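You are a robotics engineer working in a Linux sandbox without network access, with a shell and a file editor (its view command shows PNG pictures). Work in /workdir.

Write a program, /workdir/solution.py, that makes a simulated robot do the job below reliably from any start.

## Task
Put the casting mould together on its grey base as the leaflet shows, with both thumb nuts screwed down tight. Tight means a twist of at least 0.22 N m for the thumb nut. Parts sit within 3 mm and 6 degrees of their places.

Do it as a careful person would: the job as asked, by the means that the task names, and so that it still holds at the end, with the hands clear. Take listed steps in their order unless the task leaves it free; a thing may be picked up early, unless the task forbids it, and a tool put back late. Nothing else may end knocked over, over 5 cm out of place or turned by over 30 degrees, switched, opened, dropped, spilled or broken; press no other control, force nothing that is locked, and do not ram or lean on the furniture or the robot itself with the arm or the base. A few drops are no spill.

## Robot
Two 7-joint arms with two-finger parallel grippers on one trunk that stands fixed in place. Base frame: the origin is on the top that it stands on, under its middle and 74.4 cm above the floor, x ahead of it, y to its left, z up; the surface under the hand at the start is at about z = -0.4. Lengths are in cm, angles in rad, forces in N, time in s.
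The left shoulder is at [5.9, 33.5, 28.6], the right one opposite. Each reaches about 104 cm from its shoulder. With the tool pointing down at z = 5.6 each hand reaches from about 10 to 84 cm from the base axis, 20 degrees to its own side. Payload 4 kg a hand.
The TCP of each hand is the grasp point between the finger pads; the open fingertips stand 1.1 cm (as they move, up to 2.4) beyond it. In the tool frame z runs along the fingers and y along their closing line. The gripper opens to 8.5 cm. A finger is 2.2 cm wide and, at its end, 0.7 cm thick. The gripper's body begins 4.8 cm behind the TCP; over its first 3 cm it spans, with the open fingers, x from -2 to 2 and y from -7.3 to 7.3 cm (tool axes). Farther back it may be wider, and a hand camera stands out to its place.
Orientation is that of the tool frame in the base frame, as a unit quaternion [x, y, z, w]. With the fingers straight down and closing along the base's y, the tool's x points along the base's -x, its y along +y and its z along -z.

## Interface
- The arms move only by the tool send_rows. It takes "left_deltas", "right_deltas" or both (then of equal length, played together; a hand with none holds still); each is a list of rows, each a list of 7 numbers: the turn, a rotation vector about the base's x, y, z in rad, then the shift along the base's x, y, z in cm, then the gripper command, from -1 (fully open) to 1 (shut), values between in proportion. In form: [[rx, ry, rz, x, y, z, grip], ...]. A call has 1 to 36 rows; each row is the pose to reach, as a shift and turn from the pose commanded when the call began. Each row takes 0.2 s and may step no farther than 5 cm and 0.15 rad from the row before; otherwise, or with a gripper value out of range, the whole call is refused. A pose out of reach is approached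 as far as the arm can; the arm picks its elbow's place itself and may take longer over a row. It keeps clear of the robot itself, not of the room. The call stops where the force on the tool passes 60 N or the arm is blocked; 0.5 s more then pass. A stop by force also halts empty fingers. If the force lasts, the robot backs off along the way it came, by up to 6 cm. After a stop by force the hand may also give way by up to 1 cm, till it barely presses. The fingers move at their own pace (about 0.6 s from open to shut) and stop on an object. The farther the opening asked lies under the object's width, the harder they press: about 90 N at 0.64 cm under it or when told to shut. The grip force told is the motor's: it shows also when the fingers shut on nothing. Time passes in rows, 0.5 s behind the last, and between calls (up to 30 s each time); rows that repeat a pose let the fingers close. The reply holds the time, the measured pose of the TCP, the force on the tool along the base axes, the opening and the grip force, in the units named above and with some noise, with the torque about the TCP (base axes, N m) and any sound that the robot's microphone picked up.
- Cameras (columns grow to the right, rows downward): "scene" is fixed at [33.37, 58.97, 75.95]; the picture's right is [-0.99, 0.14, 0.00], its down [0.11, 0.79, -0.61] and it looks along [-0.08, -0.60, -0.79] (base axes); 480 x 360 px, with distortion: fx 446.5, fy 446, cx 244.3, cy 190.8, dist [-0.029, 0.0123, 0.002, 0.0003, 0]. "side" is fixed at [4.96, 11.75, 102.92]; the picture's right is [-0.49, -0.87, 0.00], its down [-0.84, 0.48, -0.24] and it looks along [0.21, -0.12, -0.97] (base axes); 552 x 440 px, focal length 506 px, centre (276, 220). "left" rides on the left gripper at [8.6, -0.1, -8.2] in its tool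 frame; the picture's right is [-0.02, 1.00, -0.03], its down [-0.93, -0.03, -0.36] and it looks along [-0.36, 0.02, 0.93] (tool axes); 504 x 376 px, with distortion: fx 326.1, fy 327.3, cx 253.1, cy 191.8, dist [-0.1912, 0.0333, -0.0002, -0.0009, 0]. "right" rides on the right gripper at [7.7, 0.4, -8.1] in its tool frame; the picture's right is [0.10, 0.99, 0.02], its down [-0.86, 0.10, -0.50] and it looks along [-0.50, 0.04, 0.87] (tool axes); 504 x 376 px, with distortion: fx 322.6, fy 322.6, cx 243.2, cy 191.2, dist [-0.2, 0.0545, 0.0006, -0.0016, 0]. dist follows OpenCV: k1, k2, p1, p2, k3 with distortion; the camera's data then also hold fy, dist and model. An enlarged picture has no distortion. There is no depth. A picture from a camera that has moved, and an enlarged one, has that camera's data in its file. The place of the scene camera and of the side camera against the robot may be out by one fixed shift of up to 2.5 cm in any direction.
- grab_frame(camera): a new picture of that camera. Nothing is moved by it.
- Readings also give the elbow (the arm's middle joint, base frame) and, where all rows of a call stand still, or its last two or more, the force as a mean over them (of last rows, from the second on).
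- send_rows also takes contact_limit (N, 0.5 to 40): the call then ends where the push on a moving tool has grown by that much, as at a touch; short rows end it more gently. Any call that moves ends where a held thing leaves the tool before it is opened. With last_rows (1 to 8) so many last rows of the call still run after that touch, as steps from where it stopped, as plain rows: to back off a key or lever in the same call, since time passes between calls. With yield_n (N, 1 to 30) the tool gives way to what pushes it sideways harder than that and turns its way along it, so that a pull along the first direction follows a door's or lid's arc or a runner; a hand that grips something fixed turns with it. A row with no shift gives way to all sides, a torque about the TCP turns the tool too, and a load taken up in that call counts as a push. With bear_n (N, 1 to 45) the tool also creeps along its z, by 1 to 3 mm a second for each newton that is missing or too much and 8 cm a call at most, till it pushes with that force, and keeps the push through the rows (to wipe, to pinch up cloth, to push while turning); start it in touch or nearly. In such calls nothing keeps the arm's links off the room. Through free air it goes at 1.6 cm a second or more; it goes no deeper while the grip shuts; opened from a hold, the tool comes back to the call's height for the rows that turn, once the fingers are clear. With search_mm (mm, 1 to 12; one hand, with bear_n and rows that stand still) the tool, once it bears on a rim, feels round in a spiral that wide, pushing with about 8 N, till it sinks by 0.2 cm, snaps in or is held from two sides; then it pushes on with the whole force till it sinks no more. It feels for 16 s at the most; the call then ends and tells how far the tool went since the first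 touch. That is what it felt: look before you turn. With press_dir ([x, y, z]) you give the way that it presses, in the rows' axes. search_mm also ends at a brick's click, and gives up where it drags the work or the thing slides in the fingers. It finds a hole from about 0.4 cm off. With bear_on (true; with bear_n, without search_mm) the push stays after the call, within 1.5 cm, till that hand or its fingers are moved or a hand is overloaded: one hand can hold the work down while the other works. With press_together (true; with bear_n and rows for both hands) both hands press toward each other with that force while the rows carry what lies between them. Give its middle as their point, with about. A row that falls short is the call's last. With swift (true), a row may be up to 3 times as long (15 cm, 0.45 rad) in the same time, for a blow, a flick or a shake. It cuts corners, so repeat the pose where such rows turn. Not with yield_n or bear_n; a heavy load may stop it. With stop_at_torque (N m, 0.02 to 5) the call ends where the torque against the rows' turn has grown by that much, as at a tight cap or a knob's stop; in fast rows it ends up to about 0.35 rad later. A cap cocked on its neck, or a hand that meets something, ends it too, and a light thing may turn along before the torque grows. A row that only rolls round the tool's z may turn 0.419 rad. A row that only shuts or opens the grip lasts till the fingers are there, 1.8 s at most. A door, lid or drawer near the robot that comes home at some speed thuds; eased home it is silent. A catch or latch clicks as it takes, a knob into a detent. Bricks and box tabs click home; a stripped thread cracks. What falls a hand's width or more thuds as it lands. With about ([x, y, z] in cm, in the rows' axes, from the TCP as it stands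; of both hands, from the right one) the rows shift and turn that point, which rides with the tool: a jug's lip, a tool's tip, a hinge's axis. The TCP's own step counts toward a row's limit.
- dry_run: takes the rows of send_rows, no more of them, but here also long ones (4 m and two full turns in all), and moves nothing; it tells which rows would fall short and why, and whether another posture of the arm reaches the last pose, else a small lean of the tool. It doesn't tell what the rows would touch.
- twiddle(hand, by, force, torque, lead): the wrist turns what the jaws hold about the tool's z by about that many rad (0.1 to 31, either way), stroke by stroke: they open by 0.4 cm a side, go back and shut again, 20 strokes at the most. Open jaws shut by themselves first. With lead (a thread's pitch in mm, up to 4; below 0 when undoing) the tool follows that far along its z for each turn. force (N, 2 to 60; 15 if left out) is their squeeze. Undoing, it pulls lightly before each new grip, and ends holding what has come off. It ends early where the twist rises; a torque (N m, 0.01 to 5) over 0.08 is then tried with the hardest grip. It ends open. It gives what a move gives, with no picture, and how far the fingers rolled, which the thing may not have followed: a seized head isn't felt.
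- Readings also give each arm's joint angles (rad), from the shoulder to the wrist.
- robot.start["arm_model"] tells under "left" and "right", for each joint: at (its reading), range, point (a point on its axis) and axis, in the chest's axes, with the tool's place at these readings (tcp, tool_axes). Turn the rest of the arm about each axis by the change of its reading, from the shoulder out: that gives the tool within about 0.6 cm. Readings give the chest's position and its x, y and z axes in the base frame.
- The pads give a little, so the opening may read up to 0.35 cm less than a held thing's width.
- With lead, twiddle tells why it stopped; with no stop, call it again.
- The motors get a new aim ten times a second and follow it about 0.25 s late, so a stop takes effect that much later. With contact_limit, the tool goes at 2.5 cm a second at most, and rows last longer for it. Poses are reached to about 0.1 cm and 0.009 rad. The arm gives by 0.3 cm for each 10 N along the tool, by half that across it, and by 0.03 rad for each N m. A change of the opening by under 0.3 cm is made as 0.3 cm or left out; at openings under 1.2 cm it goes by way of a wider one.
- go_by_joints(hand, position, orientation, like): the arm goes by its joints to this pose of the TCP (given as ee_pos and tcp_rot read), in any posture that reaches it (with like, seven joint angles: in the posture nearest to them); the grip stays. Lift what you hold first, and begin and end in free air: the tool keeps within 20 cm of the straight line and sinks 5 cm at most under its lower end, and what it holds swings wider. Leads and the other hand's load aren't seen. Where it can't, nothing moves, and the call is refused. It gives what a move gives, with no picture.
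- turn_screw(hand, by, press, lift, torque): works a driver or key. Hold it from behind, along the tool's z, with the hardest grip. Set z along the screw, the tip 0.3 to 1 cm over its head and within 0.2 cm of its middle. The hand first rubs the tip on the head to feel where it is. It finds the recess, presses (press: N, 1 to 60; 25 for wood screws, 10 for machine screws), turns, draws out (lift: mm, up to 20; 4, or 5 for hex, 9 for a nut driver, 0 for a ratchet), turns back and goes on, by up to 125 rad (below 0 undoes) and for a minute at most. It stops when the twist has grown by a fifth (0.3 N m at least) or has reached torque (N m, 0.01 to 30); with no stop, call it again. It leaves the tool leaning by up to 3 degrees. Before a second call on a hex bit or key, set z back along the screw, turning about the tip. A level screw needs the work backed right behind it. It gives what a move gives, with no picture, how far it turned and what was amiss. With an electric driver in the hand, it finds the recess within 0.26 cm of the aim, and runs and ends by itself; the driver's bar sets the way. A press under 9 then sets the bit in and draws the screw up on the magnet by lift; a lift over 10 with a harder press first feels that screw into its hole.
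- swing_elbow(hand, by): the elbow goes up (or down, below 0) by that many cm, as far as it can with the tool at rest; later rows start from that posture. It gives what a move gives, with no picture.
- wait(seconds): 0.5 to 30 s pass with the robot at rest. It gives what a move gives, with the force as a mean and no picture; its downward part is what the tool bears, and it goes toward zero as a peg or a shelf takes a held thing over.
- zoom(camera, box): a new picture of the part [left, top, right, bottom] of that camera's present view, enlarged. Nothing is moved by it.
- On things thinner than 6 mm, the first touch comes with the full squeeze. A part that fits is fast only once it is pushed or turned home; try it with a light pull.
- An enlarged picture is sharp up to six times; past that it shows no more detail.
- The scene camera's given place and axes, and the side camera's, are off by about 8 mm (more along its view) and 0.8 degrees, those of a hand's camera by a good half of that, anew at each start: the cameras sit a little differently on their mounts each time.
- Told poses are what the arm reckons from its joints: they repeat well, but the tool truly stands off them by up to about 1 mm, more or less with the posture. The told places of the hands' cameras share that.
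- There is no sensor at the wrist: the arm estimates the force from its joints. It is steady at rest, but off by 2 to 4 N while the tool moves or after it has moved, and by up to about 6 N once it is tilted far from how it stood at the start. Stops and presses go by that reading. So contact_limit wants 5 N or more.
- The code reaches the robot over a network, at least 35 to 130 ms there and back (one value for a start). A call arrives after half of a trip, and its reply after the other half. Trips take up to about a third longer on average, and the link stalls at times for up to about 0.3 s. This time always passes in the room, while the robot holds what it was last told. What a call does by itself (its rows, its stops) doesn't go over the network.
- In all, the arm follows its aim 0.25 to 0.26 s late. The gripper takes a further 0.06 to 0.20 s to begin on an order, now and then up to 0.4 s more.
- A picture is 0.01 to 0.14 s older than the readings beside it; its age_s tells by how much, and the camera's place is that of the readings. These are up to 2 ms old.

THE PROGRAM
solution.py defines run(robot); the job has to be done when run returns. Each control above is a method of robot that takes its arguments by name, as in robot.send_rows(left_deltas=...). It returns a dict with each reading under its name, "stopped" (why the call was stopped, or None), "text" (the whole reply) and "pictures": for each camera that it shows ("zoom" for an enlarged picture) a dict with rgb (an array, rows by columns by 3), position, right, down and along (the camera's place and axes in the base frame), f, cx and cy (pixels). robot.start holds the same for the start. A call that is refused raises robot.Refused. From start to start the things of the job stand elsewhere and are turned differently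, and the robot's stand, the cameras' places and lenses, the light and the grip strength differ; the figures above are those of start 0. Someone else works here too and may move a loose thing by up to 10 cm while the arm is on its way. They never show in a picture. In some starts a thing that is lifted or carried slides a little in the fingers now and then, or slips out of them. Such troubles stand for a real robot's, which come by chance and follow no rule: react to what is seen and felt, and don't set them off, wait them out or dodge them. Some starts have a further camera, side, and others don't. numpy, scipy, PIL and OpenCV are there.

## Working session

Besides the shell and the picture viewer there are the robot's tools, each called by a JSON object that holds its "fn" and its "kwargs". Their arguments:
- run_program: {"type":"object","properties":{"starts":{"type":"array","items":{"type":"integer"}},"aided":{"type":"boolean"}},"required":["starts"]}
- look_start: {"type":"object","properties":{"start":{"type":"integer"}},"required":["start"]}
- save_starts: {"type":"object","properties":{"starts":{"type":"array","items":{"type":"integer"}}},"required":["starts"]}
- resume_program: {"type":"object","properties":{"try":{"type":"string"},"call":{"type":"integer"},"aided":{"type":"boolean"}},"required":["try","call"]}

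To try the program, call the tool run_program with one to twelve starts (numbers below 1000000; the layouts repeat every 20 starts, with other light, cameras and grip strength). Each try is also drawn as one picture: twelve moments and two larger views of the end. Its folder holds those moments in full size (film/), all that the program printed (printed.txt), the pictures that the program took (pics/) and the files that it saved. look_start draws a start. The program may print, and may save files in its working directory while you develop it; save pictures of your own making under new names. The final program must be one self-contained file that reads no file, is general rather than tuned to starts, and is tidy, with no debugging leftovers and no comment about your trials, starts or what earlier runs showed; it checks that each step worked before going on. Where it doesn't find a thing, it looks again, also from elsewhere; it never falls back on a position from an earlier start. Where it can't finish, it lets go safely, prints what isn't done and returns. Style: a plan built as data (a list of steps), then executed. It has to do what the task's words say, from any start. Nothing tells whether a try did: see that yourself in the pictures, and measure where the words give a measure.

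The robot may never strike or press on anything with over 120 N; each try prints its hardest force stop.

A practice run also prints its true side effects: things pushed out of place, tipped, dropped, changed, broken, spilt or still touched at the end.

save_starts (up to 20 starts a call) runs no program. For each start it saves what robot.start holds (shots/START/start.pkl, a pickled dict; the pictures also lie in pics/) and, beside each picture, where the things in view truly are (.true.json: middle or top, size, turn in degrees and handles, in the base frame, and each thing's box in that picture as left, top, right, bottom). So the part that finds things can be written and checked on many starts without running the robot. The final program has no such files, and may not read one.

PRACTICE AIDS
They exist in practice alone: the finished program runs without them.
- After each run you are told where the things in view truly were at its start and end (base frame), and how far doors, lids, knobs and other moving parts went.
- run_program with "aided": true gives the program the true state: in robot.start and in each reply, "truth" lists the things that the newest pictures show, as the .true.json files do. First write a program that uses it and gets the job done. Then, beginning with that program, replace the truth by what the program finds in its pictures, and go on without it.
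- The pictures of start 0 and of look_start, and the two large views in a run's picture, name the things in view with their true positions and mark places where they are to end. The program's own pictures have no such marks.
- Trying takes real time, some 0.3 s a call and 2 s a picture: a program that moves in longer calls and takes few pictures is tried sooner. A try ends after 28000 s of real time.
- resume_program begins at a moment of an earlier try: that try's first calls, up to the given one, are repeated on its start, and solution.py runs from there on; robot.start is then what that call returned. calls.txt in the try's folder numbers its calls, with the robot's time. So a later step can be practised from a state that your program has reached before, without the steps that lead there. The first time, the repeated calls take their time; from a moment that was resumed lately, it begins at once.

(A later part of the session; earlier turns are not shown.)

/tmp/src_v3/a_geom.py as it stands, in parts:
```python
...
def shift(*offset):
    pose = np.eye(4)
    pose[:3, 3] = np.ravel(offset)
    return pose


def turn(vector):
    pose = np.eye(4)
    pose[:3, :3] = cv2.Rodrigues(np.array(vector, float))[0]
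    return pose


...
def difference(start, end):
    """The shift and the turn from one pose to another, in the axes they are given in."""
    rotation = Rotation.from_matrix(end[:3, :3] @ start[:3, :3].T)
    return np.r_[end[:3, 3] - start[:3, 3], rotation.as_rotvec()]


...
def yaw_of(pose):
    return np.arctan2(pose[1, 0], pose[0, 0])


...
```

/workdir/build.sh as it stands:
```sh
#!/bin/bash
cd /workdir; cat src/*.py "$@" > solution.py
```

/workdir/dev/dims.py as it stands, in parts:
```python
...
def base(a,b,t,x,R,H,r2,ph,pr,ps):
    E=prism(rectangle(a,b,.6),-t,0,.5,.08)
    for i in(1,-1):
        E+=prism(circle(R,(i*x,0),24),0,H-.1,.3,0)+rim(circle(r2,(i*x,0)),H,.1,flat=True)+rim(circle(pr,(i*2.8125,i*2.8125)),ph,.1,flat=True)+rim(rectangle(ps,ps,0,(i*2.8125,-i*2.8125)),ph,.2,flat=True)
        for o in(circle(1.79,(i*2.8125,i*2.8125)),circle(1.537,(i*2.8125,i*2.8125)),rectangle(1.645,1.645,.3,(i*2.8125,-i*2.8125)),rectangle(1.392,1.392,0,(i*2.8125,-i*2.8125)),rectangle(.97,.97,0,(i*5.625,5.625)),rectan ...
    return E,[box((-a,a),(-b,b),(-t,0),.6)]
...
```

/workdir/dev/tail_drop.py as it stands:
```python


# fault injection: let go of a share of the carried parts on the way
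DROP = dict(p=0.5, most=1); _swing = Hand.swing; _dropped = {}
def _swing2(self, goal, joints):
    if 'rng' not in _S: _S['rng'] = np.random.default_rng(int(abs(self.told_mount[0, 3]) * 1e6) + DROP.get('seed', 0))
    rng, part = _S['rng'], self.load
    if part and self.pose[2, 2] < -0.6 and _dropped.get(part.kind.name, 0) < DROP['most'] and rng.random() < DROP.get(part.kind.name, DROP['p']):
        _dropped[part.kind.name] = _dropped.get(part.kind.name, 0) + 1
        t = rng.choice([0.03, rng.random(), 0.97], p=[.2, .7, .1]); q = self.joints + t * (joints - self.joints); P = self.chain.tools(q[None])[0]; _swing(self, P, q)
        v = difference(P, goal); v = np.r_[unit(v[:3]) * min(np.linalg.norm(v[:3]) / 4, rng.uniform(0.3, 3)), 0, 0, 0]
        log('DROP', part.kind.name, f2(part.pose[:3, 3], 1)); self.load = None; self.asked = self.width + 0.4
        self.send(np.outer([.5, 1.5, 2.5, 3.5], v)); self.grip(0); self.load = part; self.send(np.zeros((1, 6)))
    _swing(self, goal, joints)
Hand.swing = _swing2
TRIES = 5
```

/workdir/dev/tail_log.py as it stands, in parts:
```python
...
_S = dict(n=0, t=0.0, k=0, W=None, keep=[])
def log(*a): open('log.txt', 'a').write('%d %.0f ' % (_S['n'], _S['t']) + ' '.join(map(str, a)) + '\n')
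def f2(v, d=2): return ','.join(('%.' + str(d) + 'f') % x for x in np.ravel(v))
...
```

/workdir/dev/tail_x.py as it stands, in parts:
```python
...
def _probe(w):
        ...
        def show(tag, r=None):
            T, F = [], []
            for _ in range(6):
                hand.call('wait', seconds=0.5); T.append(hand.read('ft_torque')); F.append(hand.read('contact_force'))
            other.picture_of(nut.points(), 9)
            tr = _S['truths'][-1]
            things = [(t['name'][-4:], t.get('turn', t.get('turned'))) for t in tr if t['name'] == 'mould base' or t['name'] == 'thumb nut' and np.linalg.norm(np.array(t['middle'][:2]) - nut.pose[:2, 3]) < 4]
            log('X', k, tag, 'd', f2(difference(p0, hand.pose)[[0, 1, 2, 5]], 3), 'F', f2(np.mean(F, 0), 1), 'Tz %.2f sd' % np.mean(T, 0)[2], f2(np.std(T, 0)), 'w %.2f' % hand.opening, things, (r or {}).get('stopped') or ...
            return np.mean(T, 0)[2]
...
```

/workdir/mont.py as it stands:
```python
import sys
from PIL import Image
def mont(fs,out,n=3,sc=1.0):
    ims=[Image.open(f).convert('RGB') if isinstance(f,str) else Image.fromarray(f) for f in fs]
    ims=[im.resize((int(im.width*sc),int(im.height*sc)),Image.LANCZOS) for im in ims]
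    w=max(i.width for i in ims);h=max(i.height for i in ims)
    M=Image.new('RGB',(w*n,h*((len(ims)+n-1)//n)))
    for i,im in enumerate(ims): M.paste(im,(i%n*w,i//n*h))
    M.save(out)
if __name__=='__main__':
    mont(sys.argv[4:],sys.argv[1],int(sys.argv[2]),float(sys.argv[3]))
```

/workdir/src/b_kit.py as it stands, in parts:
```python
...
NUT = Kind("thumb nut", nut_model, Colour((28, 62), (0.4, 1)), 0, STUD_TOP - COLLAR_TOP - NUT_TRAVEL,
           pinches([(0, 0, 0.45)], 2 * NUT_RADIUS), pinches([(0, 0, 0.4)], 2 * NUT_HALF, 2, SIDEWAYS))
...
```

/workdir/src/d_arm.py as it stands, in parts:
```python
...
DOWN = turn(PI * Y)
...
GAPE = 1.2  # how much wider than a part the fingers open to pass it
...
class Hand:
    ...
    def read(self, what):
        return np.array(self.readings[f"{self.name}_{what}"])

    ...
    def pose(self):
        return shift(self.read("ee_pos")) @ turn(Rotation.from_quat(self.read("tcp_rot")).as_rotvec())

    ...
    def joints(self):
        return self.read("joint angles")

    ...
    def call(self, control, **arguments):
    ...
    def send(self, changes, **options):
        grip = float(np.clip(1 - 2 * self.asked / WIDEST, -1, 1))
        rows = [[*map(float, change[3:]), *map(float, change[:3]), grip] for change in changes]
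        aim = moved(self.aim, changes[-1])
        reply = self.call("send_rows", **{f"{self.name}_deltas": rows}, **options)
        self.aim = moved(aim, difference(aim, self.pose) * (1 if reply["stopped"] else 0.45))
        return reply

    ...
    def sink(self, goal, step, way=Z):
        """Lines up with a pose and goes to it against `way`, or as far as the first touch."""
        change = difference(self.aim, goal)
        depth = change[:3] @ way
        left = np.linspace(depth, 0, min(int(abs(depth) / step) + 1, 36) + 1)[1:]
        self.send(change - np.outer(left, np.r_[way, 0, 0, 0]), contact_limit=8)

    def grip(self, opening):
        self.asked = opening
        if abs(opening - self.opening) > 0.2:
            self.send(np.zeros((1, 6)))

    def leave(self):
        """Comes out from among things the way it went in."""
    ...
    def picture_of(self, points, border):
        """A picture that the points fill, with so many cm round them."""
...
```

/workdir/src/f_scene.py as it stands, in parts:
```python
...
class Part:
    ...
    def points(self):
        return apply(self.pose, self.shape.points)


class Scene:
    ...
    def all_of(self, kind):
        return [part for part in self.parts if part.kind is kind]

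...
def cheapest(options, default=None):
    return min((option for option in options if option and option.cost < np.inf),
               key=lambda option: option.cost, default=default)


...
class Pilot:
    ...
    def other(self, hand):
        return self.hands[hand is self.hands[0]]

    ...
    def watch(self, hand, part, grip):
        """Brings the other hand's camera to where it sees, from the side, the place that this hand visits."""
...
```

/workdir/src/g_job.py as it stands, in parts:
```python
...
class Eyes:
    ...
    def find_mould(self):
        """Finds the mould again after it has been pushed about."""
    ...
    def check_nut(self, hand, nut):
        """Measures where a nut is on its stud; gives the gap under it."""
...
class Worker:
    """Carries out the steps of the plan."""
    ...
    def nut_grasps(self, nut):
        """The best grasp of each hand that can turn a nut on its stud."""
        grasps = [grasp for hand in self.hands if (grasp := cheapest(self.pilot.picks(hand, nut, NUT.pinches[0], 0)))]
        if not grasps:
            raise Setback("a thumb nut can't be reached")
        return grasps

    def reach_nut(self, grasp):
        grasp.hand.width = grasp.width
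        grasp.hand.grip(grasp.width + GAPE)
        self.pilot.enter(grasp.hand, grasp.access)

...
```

```bash
cd /workdir; sed -i "s/t.get('turn', t.get('turned'))/t['yaw']/; s/t\['middle'\]/t['centre']/" dev/tail_x.py; grep -n "truth" dev/tail_drop.py | head -3; ./build.sh dev/tail_log.py dev/tail_x.py
```

```text
(no output)
```

{"fn": "resume_program", "kwargs": {"try": "024_start12", "call": 604, "aided": true}}

```text
start 12: the program ran to its end; ended at 1896 s after 361 calls; force stops 0; side effects: none; picture: runs/027_start12/film.png
truly, at the start (base frame, cm): mould base middle [25.7, 11.7, 4.3], turned -88.0 degrees; round core middle [40.0, 19.4, 0.7], turned -126.0 degrees; corner post middle [35.2, -10.8, 2.8], turned -107.0 degrees; square core middle [7.1, -19.2, 0.7], turned -80.0 degrees; corner post middle [7.8, 4.7, 2.8], turned 118.0 degrees; square core middle [40.4, 37.0, 0.7], turned -70.0 degrees; corner post middle [42.5, -25.7, 2.8], turned 166.0 degrees; round core middle [38.2, -4.9, 0.7], turned 174.0 degrees; corner post middle [29.2, -33.9, 2.8], turned -15.0 degrees; mould wall middle [14.5, 33.8, 3.0], turned 91.0 degrees; mould wall middle [18.1, 33.8, 3.0], turned 91.0 degrees; mould wall middle [21.8, 33.9, 3.0], turned 91.0 degrees; mould wall middle [25.5, 33.9, 3.0], turned 91.0 degrees; blue divider middle [29.1, 34.0, 3.0], turned 91.0 degrees; yellow divider middle [32.8, 34.0, 3.0], turned 91.0 degrees; pouring collar middle [20.4, -14.3, 0.1], turned -102.0 degrees
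truly, at the end (base frame, cm): mould base middle [34.8, 18.8, 4.3], turned 142.0 degrees; round core middle [39.2, 19.3, 3.0], turned 152.0 degrees; corner post middle [26.0, 17.8, 3.8], turned 142.0 degrees; square core middle [35.4, 14.4, 3.0], turned 142.0 degrees; corner post middle [33.8, 27.5, 3.8], turned -38.0 degrees; square core middle [34.3, 23.1, 3.0], turned 51.0 degrees; corner post middle [35.8, 10.1, 3.8], turned 52.0 degrees; round core middle [30.4, 18.2, 3.0], turned 47.0 degrees; corner post middle [43.6, 19.8, 3.8], turned -38.0 degrees; mould wall middle [29.9, 22.6, 4.4], turned -128.0 degrees; mould wall middle [39.7, 14.9, 4.4], turned 52.0 degrees; mould wall middle [31.0, 13.8, 4.4], turned -38.0 degrees; mould wall middle [38.7, 23.6, 4.4], turned -38.0 degrees; blue divider middle [34.8, 18.7, 4.4], turned -38.0 degrees; yellow divider middle [34.8, 18.7, 4.4], turned -128.0 degrees; pouring collar middle [34.8, 18.8, 7.4], turned -39.0 degrees
```

```bash
cd /workdir; grep " X " runs/027_start12/log.txt | cut -d' ' -f4- | cut -c1-200
```

```text
1 open d 0.020,0.020,0.040,0.000 F 1.4,-0.3,2.2 Tz 0.05 sd 0.01,0.01,0.01 w 4.15 [('base', -88.0)] 
1 pressed d 0.060,0.040,0.030,0.000 F -1.2,-5.2,19.9 Tz -0.04 sd 0.30,0.10,0.08 w 3.04 [('base', -88.0)] 
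1 roll d 0.060,0.080,0.020,-0.114 F -1.4,-3.2,19.3 Tz -0.15 sd 0.41,0.14,0.10 w 3.04 [('base', -88.0)] 
1 roll d 0.120,0.220,0.010,-0.239 F -0.6,-2.5,20.4 Tz -0.06 sd 0.74,0.21,0.15 w 3.04 [('base', -88.0)] 
1 roll d 0.160,0.220,-0.130,-0.355 F -0.8,-2.5,21.5 Tz -0.09 sd 0.59,0.35,0.17 w 3.04 [('base', -88.0)] 
1 roll d 0.170,0.240,-0.300,-0.475 F 0.2,-1.5,19.6 Tz -0.09 sd 0.64,0.33,0.14 w 3.04 [('base', -88.0)] 
1 roll d 0.170,0.210,-0.510,-0.595 F 0.2,-2.7,20.5 Tz -0.12 sd 0.49,0.44,0.09 w 3.04 [('base', -88.0)] 
1 roll d 0.150,0.210,-0.510,-0.720 F -1.1,-1.4,20.3 Tz -0.04 sd 0.60,0.47,0.14 w 3.04 [('base', -88.0)] 
1 roll d 0.070,0.300,-0.480,-0.832 F -1.2,-2.2,20.3 Tz 0.35 sd 0.46,0.72,0.22 w 3.04 [('base', -93.0)] 
1 roll d 0.120,0.310,-0.480,-0.947 F -1.9,-0.9,18.7 Tz 0.34 sd 0.57,0.50,0.19 w 3.04 [('base', -99.0)] 
1 roll d 0.140,0.300,-0.490,-1.070 F 0.2,-0.7,19.3 Tz 0.09 sd 0.37,0.70,0.21 w 3.04 [('base', -105.0)] 
1 roll d 0.180,0.390,-0.470,-1.192 F 0.0,1.8,19.8 Tz 0.03 sd 0.43,0.40,0.26 w 3.04 [('base', -112.0)] 
1 roll d 0.160,0.350,-0.490,-1.309 F -0.6,-0.5,19.6 Tz 0.51 sd 0.47,0.43,0.20 w 3.04 [('base', -118.0)] 
1 roll d 0.050,0.390,-0.480,-1.434 F -2.9,-0.1,20.5 Tz -0.14 sd 0.53,0.54,0.27 w 3.04 [('base', -123.0)] 
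1 roll d 0.110,0.330,-0.470,-1.557 F -1.4,-0.3,19.4 Tz -0.09 sd 0.61,0.75,0.25 w 3.04 [('base', -126.0)] 
1 roll d 0.100,0.290,-0.480,-1.675 F -3.1,-1.4,19.6 Tz 0.09 sd 0.59,0.72,0.29 w 3.04 [('base', -130.0)] 
1 roll d 0.090,0.310,-0.480,-1.790 F -2.9,-0.8,21.4 Tz 0.32 sd 0.57,0.91,0.27 w 3.04 [('base', -133.0)] 
1 roll d 0.060,0.320,-0.480,-1.912 F -0.8,-0.1,18.7 Tz 0.02 sd 0.58,0.92,0.18 w 3.04 [('base', -138.0)] 
1 roll d 0.160,0.370,-0.470,-2.033 F -0.8,-0.5,21.4 Tz 0.43 sd 0.38,0.95,0.22 w 3.04 [('base', -143.0)] 
1 roll d 0.150,0.310,-0.490,-2.153 F -2.6,0.1,19.5 Tz 0.14 sd 0.39,0.47,0.35 w 3.04 [('base', -148.0)] 
1 open d 0.200,0.280,-0.650,-2.159 F 0.3,-0.9,16.8 Tz 0.13 sd 0.00,0.01,0.01 w 4.15 [('base', -148.0)] 
mould moved 8.535,-4.115,0.000,-0.001,0.004,-1.043
0 open d -0.010,-0.010,0.020,0.000 F 0.5,-0.2,1.3 Tz 0.04 sd 0.01,0.01,0.00 w 4.28 [('base', -148.0)] 
0 pressed d 0.110,0.260,-0.020,0.004 F -2.3,-3.2,19.1 Tz -0.12 sd 0.57,0.45,0.32 w 2.95 [('base', -148.0)] 
0 roll d 0.250,0.280,-0.110,-0.117 F -1.0,-2.4,19.3 Tz 0.07 sd 0.53,0.46,0.41 w 2.95 [('base', -149.0)] 
0 roll d 0.380,0.280,-0.190,-0.234 F 1.2,-1.7,20.4 Tz -0.29 sd 0.31,0.35,0.20 w 2.95 [('base', -153.0)] 
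0 roll d 0.360,0.220,-0.260,-0.357 F 0.2,-2.4,19.4 Tz 0.17 sd 0.80,0.10,0.35 w 2.95 [('base', -157.0)] 
0 roll d 0.330,0.260,-0.360,-0.473 F 0.7,-2.5,20.2 Tz -0.05 sd 0.79,0.04,0.33 w 2.95 [('base', -163.0)] 
0 roll d 0.340,0.200,-0.440,-0.593 F -0.2,-1.4,20.6 Tz 0.10 sd 0.77,0.13,0.27 w 2.95 [('base', -170.0)] 
0 roll d 0.250,0.160,-0.470,-0.718 F -0.5,-1.3,19.8 Tz 0.08 sd 1.10,0.27,0.31 w 2.95 [('base', -174.0)] 
0 roll d 0.250,0.210,-0.450,-0.837 F -0.5,-2.5,20.3 Tz 0.06 sd 1.28,0.30,0.38 w 2.95 [('base', 180.0)] 
0 roll d 0.230,0.270,-0.470,-0.951 F -0.4,0.4,20.7 Tz 0.11 sd 0.24,0.10,0.01 w 2.95 [('base', 174.0)] 
0 roll d 0.250,0.230,-0.470,-1.075 F -0.4,-2.7,17.9 Tz 0.28 sd 1.13,0.50,0.21 w 2.95 [('base', 168.0)] 
0 roll d 0.270,0.210,-0.450,-1.195 F 0.7,-2.2,19.3 Tz 0.22 sd 1.18,0.64,0.15 w 3.00 [('base', 163.0)] 
0 roll d 0.300,0.170,-0.460,-1.311 F 1.0,-2.0,20.0 Tz 0.23 sd 0.96,0.68,0.13 w 3.00 [('base', 158.0)] 
0 roll d 0.220,0.100,-0.450,-1.419 F -1.5,-5.1,19.2 Tz 0.70 sd 0.60,0.43,0.15 w 3.00 [('base', 153.0)] 
0 roll d 0.290,0.120,-0.450,-1.548 F -0.8,-2.7,22.0 Tz 0.51 sd 0.10,0.17,0.09 w 3.00 [('base', 150.0)] 
0 roll d 0.350,-0.020,-0.440,-1.665 F 1.0,-7.5,19.4 Tz 0.74 sd 0.93,0.85,0.14 w 3.00 [('base', 145.0)] 
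0 roll d 0.060,0.160,-0.450,-1.790 F -2.3,-4.5,19.9 Tz 0.26 sd 0.94,0.95,0.05 w 3.00 [('base', 142.0)] 
0 roll d 0.100,0.150,-0.480,-1.908 F -3.3,-5.8,19.4 Tz 0.41 sd 0.80,1.02,0.07 w 3.04 [('base', 142.0)] 
0 roll d 0.090,0.080,-0.470,-2.030 F -2.2,-4.7,17.1 Tz 0.23 sd 0.86,1.26,0.17 w 3.04 [('base', 142.0)] 
0 roll d 0.100,0.070,-0.460,-2.153 F -1.2,-3.5,18.5 Tz 0.30 sd 0.70,1.19,0.16 w 3.04 [('base', 142.0)] 
0 open d 0.270,0.120,-0.610,-2.161 F 0.1,-1.9,16.1 Tz -0.13 sd 0.01,0.01,0.00 w 4.24 [('base', 142.0)] 
mould moved 0.764,11.153,-0.000,-0.002,0.004,-1.220
```

```bash
cd /workdir; cat > dev/tail_x.py <<'EOF'

RESUME = ('024_start12', 604)
def _probe(w):
    for n, k in enumerate((1, 0)):
        nut = w.scene.all_of(NUT)[k]
        grasp = cheapest(w.nut_grasps(nut)); hand = grasp.hand; other = w.pilot.other(hand)
        w.reach_nut(grasp); w.pilot.watch(hand, nut, grasp.grip); w.eyes.check_nut(hand, nut); y0 = w.scene.base.pose
        def show(tag, r=None):
            T, F = [], []
            for _ in range(4):
                hand.call('wait', seconds=0.5); T.append(hand.read('ft_torque')); F.append(hand.read('contact_force'))
            hand.picture_of(nut.points(), 9)
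            tr = _S['truths'][-1]
            things = [(t['name'][-4:], t['yaw']) for t in tr if t['name'] == 'mould base' or t['name'] == 'thumb nut']
            log('X', k, tag, 'd', f2(difference(p0, hand.pose)[[0, 1, 2, 5]], 2), 'F', f2(np.mean(F, 0), 0), 'Tz %.2f sd' % np.mean(T, 0)[2], f2(np.std(T, 0)), 'w %.2f g %.0f' % (hand.opening, hand.read('grasp_force')), things, (r or {}).get('stopped') or '')
            return np.mean(T, 0)[2]
        middle = (nut.pose @ grasp.grip)[:3, 3]
        hand.sink(shift(middle) @ turn(yaw_of(hand.pose @ DOWN) * Z) @ DOWN, 0.3)
        p0 = hand.pose
        show('open')
        for under in ((0.2,) if k == 1 else (0.15, 0.3, 0.45, 0.22)):
            hand.asked = grasp.width + GAPE; hand.send(np.zeros((1, 6)))
            hand.asked = grasp.width - under; hand.send(np.zeros((1, 6))); show('under %.2f (%.2f)' % (under, hand.asked))
        for i in range(12 if k == 1 else 6):
            r = hand.send(np.outer(np.minimum(np.arange(1, 7), 4) * 0.025, [0, 0, 0, 0, 0, -1]))
            if show('roll', r) > 0.9: break
        hand.asked = grasp.width + GAPE; hand.grip(hand.asked); show('open'); hand.leave()
        try: w.eyes.check_nut(hand, nut)
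        except Setback: w.eyes.find_mould()
        log('X mould moved', f2(difference(y0, w.scene.base.pose), 3))
def _run(robot): _probe(Worker(robot))
EOF
./build.sh dev/tail_log.py dev/tail_x.py
```

```text
(no output)
```

{"fn": "resume_program", "kwargs": {"try": "024_start12", "call": 604, "aided": true}}

```text
start 12: the program ran to its end; ended at 1686 s after 184 calls; force stops 0; side effects: none; picture: runs/028_start12/film.png
truly, at the start (base frame, cm): mould base middle [25.7, 11.7, 4.3], turned -88.0 degrees; round core middle [40.0, 19.4, 0.7], turned -126.0 degrees; corner post middle [35.2, -10.8, 2.8], turned -107.0 degrees; square core middle [7.1, -19.2, 0.7], turned -80.0 degrees; corner post middle [7.8, 4.7, 2.8], turned 118.0 degrees; square core middle [40.4, 37.0, 0.7], turned -70.0 degrees; corner post middle [42.5, -25.7, 2.8], turned 166.0 degrees; round core middle [38.2, -4.9, 0.7], turned 174.0 degrees; corner post middle [29.2, -33.9, 2.8], turned -15.0 degrees; mould wall middle [14.5, 33.8, 3.0], turned 91.0 degrees; mould wall middle [18.1, 33.8, 3.0], turned 91.0 degrees; mould wall middle [21.8, 33.9, 3.0], turned 91.0 degrees; mould wall middle [25.5, 33.9, 3.0], turned 91.0 degrees; blue divider middle [29.1, 34.0, 3.0], turned 91.0 degrees; yellow divider middle [32.8, 34.0, 3.0], turned 91.0 degrees; pouring collar middle [20.4, -14.3, 0.1], turned -102.0 degrees
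truly, at the end (base frame, cm): mould base middle [25.3, 11.7, 4.3], turned -91.0 degrees; round core middle [22.2, 14.8, 3.0], turned -81.0 degrees; corner post middle [31.4, 5.4, 3.8], turned -91.0 degrees; square core middle [28.5, 14.7, 3.0], turned -91.0 degrees; corner post middle [19.0, 5.6, 3.8], turned 89.0 degrees; square core middle [22.1, 8.6, 3.0], turned 178.0 degrees; corner post middle [31.6, 17.8, 3.8], turned 179.0 degrees; round core middle [28.4, 8.5, 3.0], turned 174.0 degrees; corner post middle [19.2, 18.0, 3.8], turned 89.0 degrees; mould wall middle [25.3, 5.4, 4.4], turned -1.0 degrees; mould wall middle [25.4, 17.9, 4.4], turned 179.0 degrees; mould wall middle [31.6, 11.6, 4.4], turned 89.0 degrees; mould wall middle [19.1, 11.8, 4.4], turned 89.0 degrees; blue divider middle [25.4, 11.7, 4.4], turned 89.0 degrees; yellow divider middle [25.4, 11.6, 4.4], turned -1.0 degrees; pouring collar middle [25.3, 11.7, 7.4], turned 89.0 degrees
```

```bash
cd /workdir; grep " X " runs/028_start12/log.txt | cut -d' ' -f4- | cut -c1-200
```

```text
1 open d 0.01,0.02,0.04,0.00 F 0,-1,1 Tz -0.01 sd 0.01,0.00,0.00 w 4.15 g 0 [('base', -88.0)] 
1 under 0.20 (2.87) d 0.02,-0.02,0.05,0.00 F 1,-1,1 Tz 0.00 sd 0.03,0.00,0.01 w 3.04 g 17 [('base', -88.0)] 
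1 roll d 0.02,-0.02,0.04,-0.09 F 0,-1,1 Tz 0.12 sd 0.12,0.02,0.02 w 3.04 g 17 [('base', -88.0)] 
1 roll d 0.02,-0.02,0.04,-0.19 F -0,-2,1 Tz -0.11 sd 0.05,0.06,0.03 w 3.04 g 17 [('base', -88.0)] 
1 roll d 0.01,-0.04,0.06,-0.29 F 1,-0,-0 Tz 0.07 sd 0.20,0.04,0.04 w 3.04 g 18 [('base', -88.0)] 
1 roll d 0.01,-0.05,0.06,-0.39 F 1,-1,1 Tz 0.01 sd 0.09,0.03,0.03 w 3.04 g 18 [('base', -88.0)] 
1 roll d 0.01,-0.05,0.05,-0.49 F 2,-1,1 Tz -0.04 sd 0.14,0.05,0.09 w 3.04 g 17 [('base', -88.0)] 
1 roll d 0.01,-0.06,0.05,-0.59 F -0,-1,2 Tz 0.14 sd 0.26,0.07,0.08 w 3.04 g 17 [('base', -88.0)] 
1 roll d 0.02,-0.06,0.04,-0.69 F 1,-1,2 Tz 0.07 sd 0.18,0.04,0.06 w 3.04 g 17 [('base', -88.0)] 
1 roll d 0.01,-0.06,0.03,-0.79 F 0,-1,3 Tz 0.10 sd 0.21,0.06,0.06 w 3.04 g 17 [('base', -88.0)] 
1 roll d 0.00,-0.07,0.03,-0.89 F 1,-0,2 Tz 0.10 sd 0.13,0.08,0.02 w 3.04 g 17 [('base', -88.0)] 
1 roll d -0.02,-0.06,0.02,-0.99 F 2,-5,2 Tz 0.15 sd 0.20,0.09,0.04 w 3.04 g 18 [('base', -89.0)] 
1 roll d -0.08,-0.01,0.00,-1.09 F 1,-0,1 Tz 0.05 sd 0.22,0.12,0.03 w 3.04 g 16 [('base', -89.0)] 
1 roll d -0.08,-0.01,0.00,-1.20 F 1,-1,1 Tz 0.16 sd 0.20,0.10,0.04 w 3.00 g 16 [('base', -89.0)] 
1 open d -0.08,-0.01,0.00,-1.20 F 0,-1,1 Tz 0.02 sd 0.01,0.01,0.00 w 4.24 g 0 [('base', -89.0)] 
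mould moved -0.019,0.039,-0.023,-0.000,-0.000,-0.004
0 open d -0.03,0.04,0.05,0.00 F 0,-1,1 Tz -0.03 sd 0.01,0.00,0.00 w 4.24 g 0 [('base', -89.0)] 
0 under 0.15 (2.92) d -0.03,0.03,0.05,0.00 F 0,-1,1 Tz -0.05 sd 0.05,0.01,0.01 w 3.00 g 3 [('base', -89.0)] 
0 under 0.30 (2.77) d -0.03,0.03,0.05,-0.00 F 0,-0,1 Tz -0.12 sd 0.28,0.07,0.07 w 3.00 g 18 [('base', -89.0)] 
0 under 0.45 (2.62) d -0.03,0.03,0.03,-0.00 F 0,-1,1 Tz -0.11 sd 0.41,0.06,0.12 w 3.00 g 23 [('base', -89.0)] 
0 under 0.22 (2.85) d -0.03,0.03,0.03,-0.01 F 0,-1,1 Tz -0.06 sd 0.33,0.09,0.07 w 3.00 g 17 [('base', -89.0)] 
0 roll d 0.00,-0.01,0.03,-0.10 F 1,-2,1 Tz 0.19 sd 0.46,0.14,0.06 w 2.95 g 18 [('base', -89.0)] 
0 roll d 0.01,0.03,0.01,-0.19 F -1,-2,-0 Tz 0.14 sd 0.27,0.13,0.04 w 3.00 g 20 [('base', -89.0)] 
0 roll d 0.01,0.04,-0.02,-0.30 F 0,-1,1 Tz 0.19 sd 0.33,0.13,0.08 w 3.04 g 21 [('base', -90.0)] 
0 roll d 0.01,-0.01,0.00,-0.40 F 0,-2,1 Tz 0.00 sd 0.33,0.13,0.07 w 3.04 g 22 [('base', -91.0)] 
0 roll d 0.01,0.00,-0.02,-0.50 F 1,-1,1 Tz 0.03 sd 0.24,0.11,0.07 w 3.04 g 22 [('base', -91.0)] 
0 roll d -0.04,0.05,-0.03,-0.60 F 1,2,1 Tz -0.10 sd 0.32,0.10,0.06 w 3.00 g 20 [('base', -91.0)] 
0 open d -0.01,0.04,0.02,-0.60 F 1,-1,1 Tz -0.04 sd 0.00,0.01,0.01 w 4.24 g 0 [('base', -91.0)] 
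mould moved -0.164,-0.101,0.035,-0.001,0.001,-0.040
```

```bash
cd /workdir; cat > dev/tail_x.py <<'EOF'

RESUME = ('024_start12', 604)
def _probe(w):
    for k, tq, by in ((1, 0.27, 0.3), (0, 0.27, 0.3), (1, 0.35, 0.2), (0, 0.35, 0.2), (1, 0.45, 0.2), (0, 0.45, 0.2), (1, 0.6, 0.2)):
        nut = w.scene.all_of(NUT)[k]
        grasp = cheapest(w.nut_grasps(nut)); hand = grasp.hand; other = w.pilot.other(hand)
        w.reach_nut(grasp); w.eyes.check_nut(hand, nut); y0 = w.scene.base.pose
        middle = (nut.pose @ grasp.grip)[:3, 3]
        hand.sink(shift(middle) @ turn(yaw_of(hand.pose @ DOWN) * Z) @ DOWN, 0.3)
        held = 0
        for i in range(7):
            t0, q0 = _S['t'], hand.joints[6]
            r = hand.call('twiddle', hand=hand.name, by=by, torque=tq, lead=1.27)
            t1 = _S['t']
            hand.picture_of(nut.points(), 9)
            things = [t['yaw'] for t in _S['truths'][-1] if t['name'] == 'mould base' or t['name'] == 'thumb nut']
            log('X', k, tq, 'rolled', r['fingers rolled'], r['strokes'], 'dt %.0f q7 %.2f>%.2f z %.2f' % (t1 - t0, q0, hand.joints[6], hand.pose[2, 3]), things, 'HELD' if r['stopped'] else '')
            held = held + 1 if r['stopped'] else 0
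            if held == 3 or (i == 2 and tq > 0.5): break
        hand.asked = grasp.width + GAPE; hand.leave()
        try: w.eyes.check_nut(hand, nut)
        except Setback: w.eyes.find_mould(); nut.astray = False
        log('X mould moved', f2(difference(y0, w.scene.base.pose)[[0, 1, 5]], 2))
def _run(robot): _probe(Worker(robot))
EOF
./build.sh dev/tail_log.py dev/tail_x.py
```

```text
(no output)
```

{"fn": "resume_program", "kwargs": {"try": "024_start12", "call": 604, "aided": true}}

```text
start 12: the program ran to its end; ended at 2056 s after 177 calls; force stops 0; side effects: none; picture: runs/029_start12/film.png
truly, at the start (base frame, cm): mould base middle [25.7, 11.7, 4.3], turned -88.0 degrees; round core middle [40.0, 19.4, 0.7], turned -126.0 degrees; corner post middle [35.2, -10.8, 2.8], turned -107.0 degrees; square core middle [7.1, -19.2, 0.7], turned -80.0 degrees; corner post middle [7.8, 4.7, 2.8], turned 118.0 degrees; square core middle [40.4, 37.0, 0.7], turned -70.0 degrees; corner post middle [42.5, -25.7, 2.8], turned 166.0 degrees; round core middle [38.2, -4.9, 0.7], turned 174.0 degrees; corner post middle [29.2, -33.9, 2.8], turned -15.0 degrees; mould wall middle [14.5, 33.8, 3.0], turned 91.0 degrees; mould wall middle [18.1, 33.8, 3.0], turned 91.0 degrees; mould wall middle [21.8, 33.9, 3.0], turned 91.0 degrees; mould wall middle [25.5, 33.9, 3.0], turned 91.0 degrees; blue divider middle [29.1, 34.0, 3.0], turned 91.0 degrees; yellow divider middle [32.8, 34.0, 3.0], turned 91.0 degrees; pouring collar middle [20.4, -14.3, 0.1], turned -102.0 degrees
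truly, at the end (base frame, cm): mould base middle [21.0, 8.1, 4.3], turned -122.0 degrees; round core middle [20.0, 12.4, 3.0], turned -111.0 degrees; corner post middle [23.0, -0.5, 3.8], turned -122.0 degrees; square core middle [25.3, 9.1, 3.0], turned -122.0 degrees; corner post middle [12.5, 6.1, 3.8], turned 58.0 degrees; square core middle [16.7, 7.1, 3.0], turned 148.0 degrees; corner post middle [29.6, 10.1, 3.8], turned 148.0 degrees; round core middle [22.0, 3.8, 3.0], turned 144.0 degrees; corner post middle [19.0, 16.7, 3.8], turned 58.0 degrees; mould wall middle [17.8, 2.7, 4.4], turned -32.0 degrees; mould wall middle [24.4, 13.4, 4.4], turned 148.0 degrees; mould wall middle [26.4, 4.9, 4.4], turned 58.0 degrees; mould wall middle [15.7, 11.4, 4.4], turned 58.0 degrees; blue divider middle [21.1, 8.1, 4.4], turned 58.0 degrees; yellow divider middle [21.1, 8.0, 4.4], turned -31.0 degrees; pouring collar middle [21.0, 8.1, 7.4], turned 58.0 degrees
```

```bash
cd /workdir; grep " X " runs/029_start12/log.txt | cut -d' ' -f4- | cut -c1-200
```

```text
1 0.27 rolled 0.297 1 dt 5 q7 -0.65>-0.89 z 10.82 [-89.0] 
1 0.27 rolled 0.297 1 dt 6 q7 -0.89>-1.14 z 10.87 [-90.0] 
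1 0.27 rolled 0.297 1 dt 6 q7 -1.14>-1.38 z 11.00 [-92.0] 
1 0.27 rolled 0.297 1 dt 5 q7 -1.38>-1.63 z 11.05 [-94.0] 
1 0.27 rolled 0.017 2 dt 12 q7 -1.63>-1.64 z 10.98 [-95.0] HELD
1 0.27 rolled 0.297 1 dt 6 q7 -1.64>-1.89 z 11.03 [-106.0] 
1 0.27 rolled 0.297 2 dt 12 q7 -1.89>-2.13 z 11.04 [-120.0] 
mould moved 4.66,-1.77,-0.54
0 0.27 rolled 0.297 2 dt 12 q7 -0.79>-1.03 z 10.78 [-138.0] 
0 0.27 rolled 0.297 1 dt 6 q7 -1.03>-1.29 z 10.81 [-155.0] 
0 0.27 rolled 0.0 2 dt 12 q7 -1.29>-1.29 z 10.76 [-162.0] HELD
0 0.27 rolled 0.017 2 dt 12 q7 -1.29>-1.29 z 10.70 [-168.0] HELD
0 0.27 rolled 0.017 2 dt 13 q7 -1.29>-1.50 z 10.63 [-180.0] HELD
mould moved -4.90,7.78,-1.04
1 0.35 rolled 0.209 2 dt 12 q7 -0.58>-0.75 z 10.82 [173.0] 
1 0.35 rolled 0.209 2 dt 13 q7 -0.75>-1.00 z 10.84 [156.0] 
1 0.35 rolled 0.209 1 dt 5 q7 -1.00>-1.17 z 10.91 [146.0] 
1 0.35 rolled 0.209 2 dt 13 q7 -1.17>-1.36 z 10.95 [135.0] 
1 0.35 rolled 0.209 1 dt 5 q7 -1.36>-1.52 z 10.98 [124.0] 
1 0.35 rolled 0.017 2 dt 12 q7 -1.52>-1.53 z 10.88 [117.0] HELD
1 0.35 rolled 0.209 2 dt 12 q7 -1.53>-1.70 z 10.84 [106.0] 
mould moved -7.06,-9.46,-1.31
0 0.35 rolled 0.209 1 dt 5 q7 -0.10>-0.29 z 10.93 [96.0] 
0 0.35 rolled 0.017 2 dt 12 q7 -0.29>-0.30 z 10.82 [94.0] HELD
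0 0.35 rolled 0.209 2 dt 12 q7 -0.30>-0.45 z 10.78 [84.0] 
0 0.35 rolled 0.209 1 dt 5 q7 -0.45>-0.61 z 10.78 [75.0] 
0 0.35 rolled 0.017 2 dt 12 q7 -0.61>-0.69 z 10.71 [69.0] HELD
0 0.35 rolled 0.209 1 dt 6 q7 -0.69>-0.86 z 10.77 [58.0] 
0 0.35 rolled 0.209 2 dt 13 q7 -0.86>-1.14 z 10.80 [42.0] 
mould moved 9.23,-2.92,-1.11
1 0.45 rolled 0.209 1 dt 5 q7 -0.66>-0.83 z 10.81 [31.0] 
1 0.45 rolled 0.209 2 dt 12 q7 -0.83>-0.98 z 10.86 [19.0] 
1 0.45 rolled 0.209 1 dt 5 q7 -0.98>-1.15 z 10.92 [8.0] 
1 0.45 rolled 0.209 1 dt 6 q7 -1.15>-1.31 z 10.97 [-2.0] 
1 0.45 rolled 0.209 1 dt 6 q7 -1.31>-1.48 z 11.05 [-12.0] 
1 0.45 rolled 0.0 2 dt 13 q7 -1.48>-1.59 z 11.00 [-20.0] HELD
1 0.45 rolled 0.017 2 dt 13 q7 -1.59>-1.69 z 10.94 [-24.0] HELD
mould moved -1.85,9.55,-1.15
0 0.45 rolled 0.209 1 dt 6 q7 -1.41>-1.56 z 10.94 [-35.0] 
0 0.45 rolled 0.209 1 dt 5 q7 -1.56>-1.73 z 10.89 [-46.0] 
0 0.45 rolled 0.209 1 dt 5 q7 -1.73>-1.90 z 10.98 [-58.0] 
0 0.45 rolled 0.017 2 dt 12 q7 -1.90>-1.89 z 10.88 [-60.0] HELD
0 0.45 rolled 0.209 1 dt 5 q7 -1.89>-2.05 z 10.86 [-71.0] 
0 0.45 rolled 0.209 1 dt 5 q7 -2.05>-2.22 z 10.92 [-82.0] 
0 0.45 rolled 0.209 1 dt 6 q7 -2.22>-2.38 z 10.92 [-93.0] 
mould moved -9.01,-5.62,-1.20
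1 0.6 rolled 0.209 1 dt 6 q7 -0.94>-1.10 z 10.94 [-102.0] 
1 0.6 rolled 0.209 1 dt 5 q7 -1.10>-1.27 z 11.01 [-112.0] 
1 0.6 rolled 0.209 2 dt 13 q7 -1.27>-1.43 z 11.04 [-122.0] 
mould moved 4.55,-1.49,-0.51
```

```bash
cd /workdir; ls -d runs/01[5-9]* runs/02[0-3]* | tr '\n' ' '; grep -l "thumb nut" shots/*/pics/*.true.json | wc -l; grep -l "thumb nut" shots/*/pics/*.true.json | sed 's/.*_//' | sort | uniq -c; for r in runs/016_start0 runs/017_start0; do echo $r; grep -v " fit \|go_by" $r/log.txt | sed 's/right joints allow.*\]//' | cut -c1-190 | tail -42; done
```

```text
runs/015_start0 runs/016_start0 runs/017_start0 runs/017_start1 runs/017_start2 runs/017_start3 runs/017_start4 runs/017_start6 runs/018_start0 runs/018_start1 runs/018_start2 runs/018_start3 runs/018_start4 runs/018_start6 runs/019_start0 runs/020_start0 runs/021_start10 runs/021_start11 runs/021_start5 runs/021_start7 runs/021_start8 runs/021_start9 runs/022_start0 runs/023_start0 0
runs/016_start0
2 0 GAP tot 0.00 0.012,0.039,0.167 over collar 0.161 tilt -0.0018,-0.0082,0.0012 0.78 0.84
3 915   R twidd  {'by': 1.6, 'force': 15, 'torque': 0.06, 'lead': 1.15} -> 29.85,-0.84,10.48 F 1,-1,-0 w 4.08 g 0  T -0.02,0.26,0.21 fingers rolled: 1.606 | strokes: 2
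5 915 GAP tot 1.61 0.004,0.068,0.117 over collar 0.126 tilt -0.0019,-0.0030,-0.0009 0.76 0.80
6 940   R twidd  {'by': 1.6, 'force': 15, 'torque': 0.06, 'lead': 1.15} -> 29.85,-0.87,10.49 F -0,-1,-2 w 4.08 g 0  T 0.08,0.03,0.02 fingers rolled: 1.606 | strokes: 3
8 940 GAP tot 3.21 0.000,0.037,0.080 over collar 0.066 tilt -0.0025,0.0052,0.0040 0.81 0.89
9 956   R twidd  {'by': 1.6, 'force': 15, 'torque': 0.06, 'lead': 1.15} -> 29.85,-0.88,10.46 F -2,0,-1 w 4.08 g 0  T -0.22,-0.27,0.05 fingers rolled: 1.606 | strokes: 2
11 956 GAP tot 4.82 0.005,0.068,0.060 over collar 0.068 tilt -0.0027,-0.0024,-0.0009 0.72 0.77
12 979   R twidd  {'by': 1.6, 'force': 15, 'torque': 0.06, 'lead': 1.15} -> 29.88,-0.92,10.43 F -1,-2,-2 w 4.08 g 0  T 0.03,0.14,0.10 fingers rolled: 1.606 | strokes: 3
14 979 GAP tot 6.42 0.009,0.035,0.028 over collar 0.025 tilt -0.0015,-0.0064,0.0022 0.75 0.84
15 996   R twidd  {'by': 1.6, 'force': 15, 'torque': 0.06, 'lead': 1.15} -> 29.88,-0.90,10.43 F -0,1,-2 w 4.08 g 0  T -0.22,0.09,0.01 fingers rolled: 1.606 | strokes: 2
17 996 GAP tot 8.03 0.018,0.048,0.012 over collar 0.007 tilt -0.0020,-0.0064,0.0017 0.78 0.90
18 1020   R twidd  {'by': 1.6, 'force': 15, 'torque': 0.06, 'lead': 1.15} -> 29.93,-0.87,10.43 F 0,1,-2 w 4.08 g 0  T -0.28,0.04,0.03 fingers rolled: 1.606 | strokes: 3
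20 1020 GAP tot 9.64 0.002,0.066,-0.049 over collar -0.041 tilt -0.0053,-0.0010,-0.0026 0.73 0.89
21 1037   R twidd  {'by': 1.6, 'force': 15, 'torque': 0.06, 'lead': 1.15} -> 29.93,-0.88,10.45 F -0,-0,-2 w 4.08 g 0  T -0.07,0.13,0.00 fingers rolled: 1.606 | strokes: 2
23 1037 GAP tot 11.24 -0.024,0.072,-0.024 over collar -0.050 tilt 0.0039,-0.0124,0.0064 0.76 0.88
24 1060   R twidd  {'by': 1.6, 'force': 15, 'torque': 0.06, 'lead': 1.15} -> 29.90,-0.91,10.42 F -0,0,-1 w 4.08 g 0  T -0.05,0.11,0.05 fingers rolled: 0.768 | strokes: 3 | stopped: the twist
26 1060 GAP tot 12.01 -0.070,0.061,-0.055 over collar -0.051 tilt 0.0067,-0.0222,0.0090 0.77 0.87
27 1081   R twidd  {'by': 1.6, 'force': 15, 'torque': 0.06, 'lead': 1.15} -> 29.88,-0.91,10.43 F 0,-1,-1 w 4.08 g 0  T -0.06,-0.02,0.06 fingers rolled: 0.227 | strokes: 2 | stopped: the twis
27 1081 GAP {'stopped': 'the twist at the wrist rose to the torque asked for', 't': 1080.8, 'fingers rolled': 0.227, 'strokes': 2, 'pictures': {}}
27 1081 END cpu 8
runs/017_start0
113 192 ROUTE 1 cpu 0.0
119 202   R send_ 8x -0.76,-0.16,-7.35  -> 32.07,11.03,6.66 F 1,-1,-0 w 3.33 g 87   
122 204   R send_ 2x -0.01,0.00,-0.57  -> 32.04,11.01,6.04 F -0,-2,-1 w 3.33 g 88   
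123 207   R send_ 12x 0.01,0.02,-1.79 {'contact_limit': 8} -> 32.08,11.07,4.56 F -2,-1,4 w 3.33 g 87  T -0.05,-0.12,0.01 
123 207 SINK 3,2,28  F -2,-1,4
124 208   R send_ 1x 0.00,0.00,0.00  -> 32.08,11.07,4.55 F -2,0,-0 w 4.32 g 0   
125 210   R send_ 4x 0.01,0.01,3.08  -> 32.07,11.07,7.40 F 1,-0,-2 w 4.32 g 0   
128 211   R send_ 4x 0.75,0.10,6.54  -> 32.89,11.15,13.90 F 1,-0,-0 w 4.32 g 0   
129 213   R send_ 1x 0.00,0.00,0.00  -> 32.82,11.17,13.98 F 1,-0,-1 w 8.52 g 0   
131 216 Traceback (most recent call last):
  File "solution.py", line 2154, in run
    try: _run(robot)
         ~~~~^^^^^^^
  File "solution.py", line 2021, in run
    if not worker.carry_out(step):
           ~~~~~~~~~~~~~~~~^^^^^^
  File "solution.py", line 1795, in carry_out
    step.action(self, *step.arguments)
    ~~~~~~~~~~~^^^^^^^^^^^^^^^^^^^^^^^
  File "solution.py", line 1814, in fill_seats
    self.take_stock(kind)
    ~~~~~~~~~~~~~~~^^^^^^
  File "solution.py", line 2129, in _stock2
    pickle.dump(_state(), open('snap_%d.pkl' % _S['n'], 'wb')); _stock(self, kind)
                                                                ~~~~~~^^^^^^^^^^^^
  File "solution.py", line 1808, in take_stock
    self.eyes.search(part)
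    ~~~~~~~~~~~~~~~~^^^^^^
  File "solution.py", line 1606, in search
    leads = self.leads(part, picture, place) if picture else []
            ~~~~~~~~~~^^^^^^^^^^^^^^^^^^^^^^
  File "solution.py", line 2115, in _leads2
    return _leads(self, part, pic, place)
  File "solution.py", line 2090, in new
    t = time.process_time(); r = old(self, *a, **k); log(text(self, r, *a), 'cpu %.1f' % (time.process_time() - t)); return r
                                 ~~~^^^^^^^^^^^^^^^
  File "solution.py", line 1647, in leads
    guesses += [pose] * self.possible(part, pose, 2.5)
               ~~~~~~~^~~~~~~~~~~~~~~~~~~~~~~~~~~~~~~~
TypeError: can't multiply sequence by non-int of type 'numpy.bool'

131 216 END cpu 62
```

```bash
cd /workdir; for r in runs/019_start0 runs/020_start0; do echo $r; grep -v " fit \|go_by" $r/log.txt | sed 's/right joints allow.*\]//' | cut -c1-210 | tail -22; done; grep "check_nut" runs/026_start12/log.txt | head -3; ls runs/026_start12/pics | head
```

```text
runs/019_start0
635 1594   R send_ 1x 0.01,0.01,0.00  -> 28.15,16.56,13.90 F 1,-2,-3 w 4.08 g 0   
636 1624   L wait  {'seconds': 30} -> 38.98,30.29,26.69 F 0,1,-1 w 8.52 g 0  T -0.18,-0.15,-0.07 
640 1628 NUTGAP -0.013 cpu 0.8
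641 1628 SETBACK the right arm refused send_rows: row 1 steps farther than a row can; nothing moved
641 1628 RAISED send_rows 28.16,16.56,13.92 w 4.08
642 1630   R send_ 1x 0.03,-0.01,0.03  -> 28.21,16.56,13.99 F 1,-1,-3 w 4.08 g 0   
643 1660   L wait  {'seconds': 30} -> 43.39,25.17,26.63 F 0,2,-0 w 8.52 g 0  T -0.45,0.08,-0.19 
646 1662 NUTGAP -0.007 cpu 0.8
647 1662 SETBACK the right arm refused send_rows: row 1 steps farther than a row can; nothing moved
647 1662 RAISED send_rows 28.19,16.56,13.99 w 4.08
648 1664   R send_ 1x -0.02,0.00,-0.04  -> 28.19,16.56,13.98 F 2,-2,-2 w 4.08 g 0   
649 1695   L wait  {'seconds': 30} -> 43.39,25.17,26.63 F 0,2,0 w 8.52 g 0  T -0.42,0.05,-0.18 
652 1697 NUTGAP -0.003 cpu 0.8
653 1697 SETBACK the right arm refused send_rows: row 1 steps farther than a row can; nothing moved
653 1697 RAISED send_rows 28.17,16.56,13.94 w 4.08
654 1698   R send_ 1x 0.01,0.02,0.01  -> 28.16,16.56,13.92 F 1,-2,-3 w 4.08 g 0   
655 1729   L wait  {'seconds': 30} -> 43.39,25.17,26.63 F 0,2,0 w 8.52 g 0  T -0.45,0.07,-0.18 
658 1731 NUTGAP -0.004 cpu 0.7
659 1731 SETBACK the right arm refused send_rows: row 1 steps farther than a row can; nothing moved
659 1731 RAISED send_rows 28.16,16.59,13.91 w 4.08
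660 1733   R send_ 1x 0.02,0.00,0.01  -> 28.17,16.59,13.93 F 2,-2,-3 w 4.08 g 0   
662 1739 END cpu 22
runs/020_start0
674 1608   R twidd  {'by': 3.0, 'torque': 1.0, 'lead': 1.15} -> 28.13,16.59,9.98 F 1,-2,-2 w 4.11 g 0  T 0.25,0.14,0.02 fingers rolled: 0.0 | strokes: 2 | stopped: the twist at the wrist rose to the torque aske
675 1610   R send_ 4x 0.00,0.00,2.89  -> 28.13,16.58,12.98 F 1,-1,-2 w 4.11 g 0   
676 1610   R send_ 1x 0.06,0.06,0.95  -> 28.18,16.62,13.90 F 0,-1,-4 w 4.11 g 0   
680 1615 NUTGAP -0.060 cpu 0.8
681 1619   R send_ 14x -0.05,0.04,-4.09 {'contact_limit': 8} -> 29.92,-0.74,9.91 F -1,-2,-2 w 4.11 g 0  T 0.14,0.04,0.01 
681 1619 SINK -1,-0,-6  F -1,-2,-2
682 1631   R twidd  {'by': 3.0, 'torque': 1.0, 'lead': 1.15} -> 29.88,-0.76,9.90 F 0,-2,-2 w 4.08 g 0  T 0.19,0.03,0.01 fingers rolled: 0.017 | strokes: 2 | stopped: the twist at the wrist rose to the torque as
683 1632   R send_ 4x -0.00,-0.00,3.13  -> 29.86,-0.74,13.08 F -0,-2,-3 w 4.08 g 0   
684 1633   R send_ 1x 0.13,-0.05,0.98  -> 29.96,-0.79,14.05 F 1,0,-3 w 4.08 g 0   
689 1642 NUTGAP 0.014 cpu 0.8
690 1647   R send_ 14x -0.03,-0.15,-3.96 {'contact_limit': 8} -> 28.17,16.52,9.97 F 2,-1,-2 w 4.08 g 0  T 0.27,0.23,0.02 
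690 1647 SINK 3,-4,1  F 2,-1,-2
691 1659   R twidd  {'by': 3.0, 'torque': 1.3, 'lead': 1.15} -> 28.14,16.54,9.96 F 2,-2,-1 w 4.08 g 0  T 0.05,0.21,-0.01 fingers rolled: 0.244 | strokes: 2 | stopped: the twist at the wrist rose to the torque a
692 1661   R send_ 4x 0.00,0.00,2.97  -> 28.15,16.56,13.00 F -0,0,-2 w 4.08 g 0   
693 1662   R send_ 3x 0.02,0.12,0.97  -> 28.14,16.67,13.92 F 1,-2,-4 w 4.08 g 0   
697 1666 NUTGAP -0.053 cpu 0.8
698 1670   R send_ 14x -0.08,0.03,-4.10 {'contact_limit': 8} -> 29.87,-0.79,9.94 F 2,-1,-3 w 4.08 g 0  T -0.14,0.33,0.08 
698 1670 SINK -6,-1,-2  F 2,-1,-3
699 1681   R twidd  {'by': 3.0, 'torque': 1.3, 'lead': 1.15} -> 29.93,-0.82,9.88 F 1,-1,-2 w 4.08 g 0  T 0.00,0.09,-0.02 fingers rolled: 3.002 | strokes: 2
700 1682   R send_ 4x 0.00,0.00,3.12  -> 29.93,-0.82,13.07 F 2,-2,-3 w 4.08 g 0   
701 1689   R send_ 30x 0.03,-0.00,0.97  -> 30.02,-0.79,14.02 F 1,-2,-3 w 4.08 g 0   
703 1696 END cpu 27
608 1495 fit check_nut nut 0.73/1.00 d 3,1,-4 0,0,0
624 1525 fit check_nut nut 0.74/1.00 d 1,-0,-3 -0,0,-0
627 1528 fit check_nut nut 0.85/1.00 d -0,0,1 0,0,0
657_zoom.json
657_zoom.png
660_zoom.json
660_zoom.png
661_zoom.json
661_zoom.png
676_zoom.json
676_zoom.png
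677_zoom.json
677_zoom.png
```

```bash
cd /workdir; grep "twidd" runs/020_start0/log.txt | sed -E "s/.* ([LR]) twidd.*'torque': ([0-9.]+).*-> ([-0-9.]+),([-0-9.]+),.*rolled: ([0-9.]+) \| strokes: ([0-9]+)( \| stopped)?.*/\1(\4)@\2:\5\/\6\7/" | tr '\n' ';'; ls runs/026_start12/pics/*.png | tr '\n' ' '; python3 mont.py v/nut.png 2 1 runs/026_start12/pics/657_zoom.png runs/026_start12/pics/660_zoom.png runs/026_start12/pics/661_zoom.png runs/026_start12/pics/676_zoom.png
```

```text
R(-0.77)@0.35:0.75/2 | stopped;R(16.50)@0.35:0.0/2 | stopped;R(16.51)@0.25:0.0/2 | stopped;R(-0.79)@0.25:0.017/2 | stopped;R(16.57)@0.35:0.017/2 | stopped;R(-0.80)@0.35:0.175/2 | stopped;R(16.58)@0.45:0.0/2 | stopped;R(-0.77)@0.45:0.017/2 | stopped;R(16.62)@0.45:0.157/2 | stopped;R(-0.67)@0.45:0.0/2 | stopped;R(16.51)@0.6:0.017/2 | stopped;R(-0.68)@0.6:0.157/2 | stopped;R(16.57)@0.8:0.0/2 | stopped;R(-0.79)@0.8:0.017/2 | stopped;R(16.59)@1.0:0.0/2 | stopped;R(-0.76)@1.0:0.017/2 | stopped;R(16.54)@1.3:0.244/2 | stopped;R(-0.82)@1.3:3.002/2;runs/026_start12/pics/657_zoom.png runs/026_start12/pics/660_zoom.png runs/026_start12/pics/661_zoom.png runs/026_start12/pics/676_zoom.png runs/026_start12/pics/677_zoom.png runs/026_start12/pics/679_zoom.png runs/026_start12/pics/680_zoom.png runs/026_start12/pics/691_zoom.png runs/026_start12/pics/692_zoom.png runs/026_start12/pics/694_zoom.png runs/026_start12/pics/695_zoom.png runs/026_start12/pics/707_zoom.png runs/026_start12/pics/708_zoom.png runs/026_start12/pics/710_zoom.png runs/026_start12/pics/711_zoom.png runs/026_start12/pics/722_zoom.png runs/026_start12/pics/723_zoom.png 
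```

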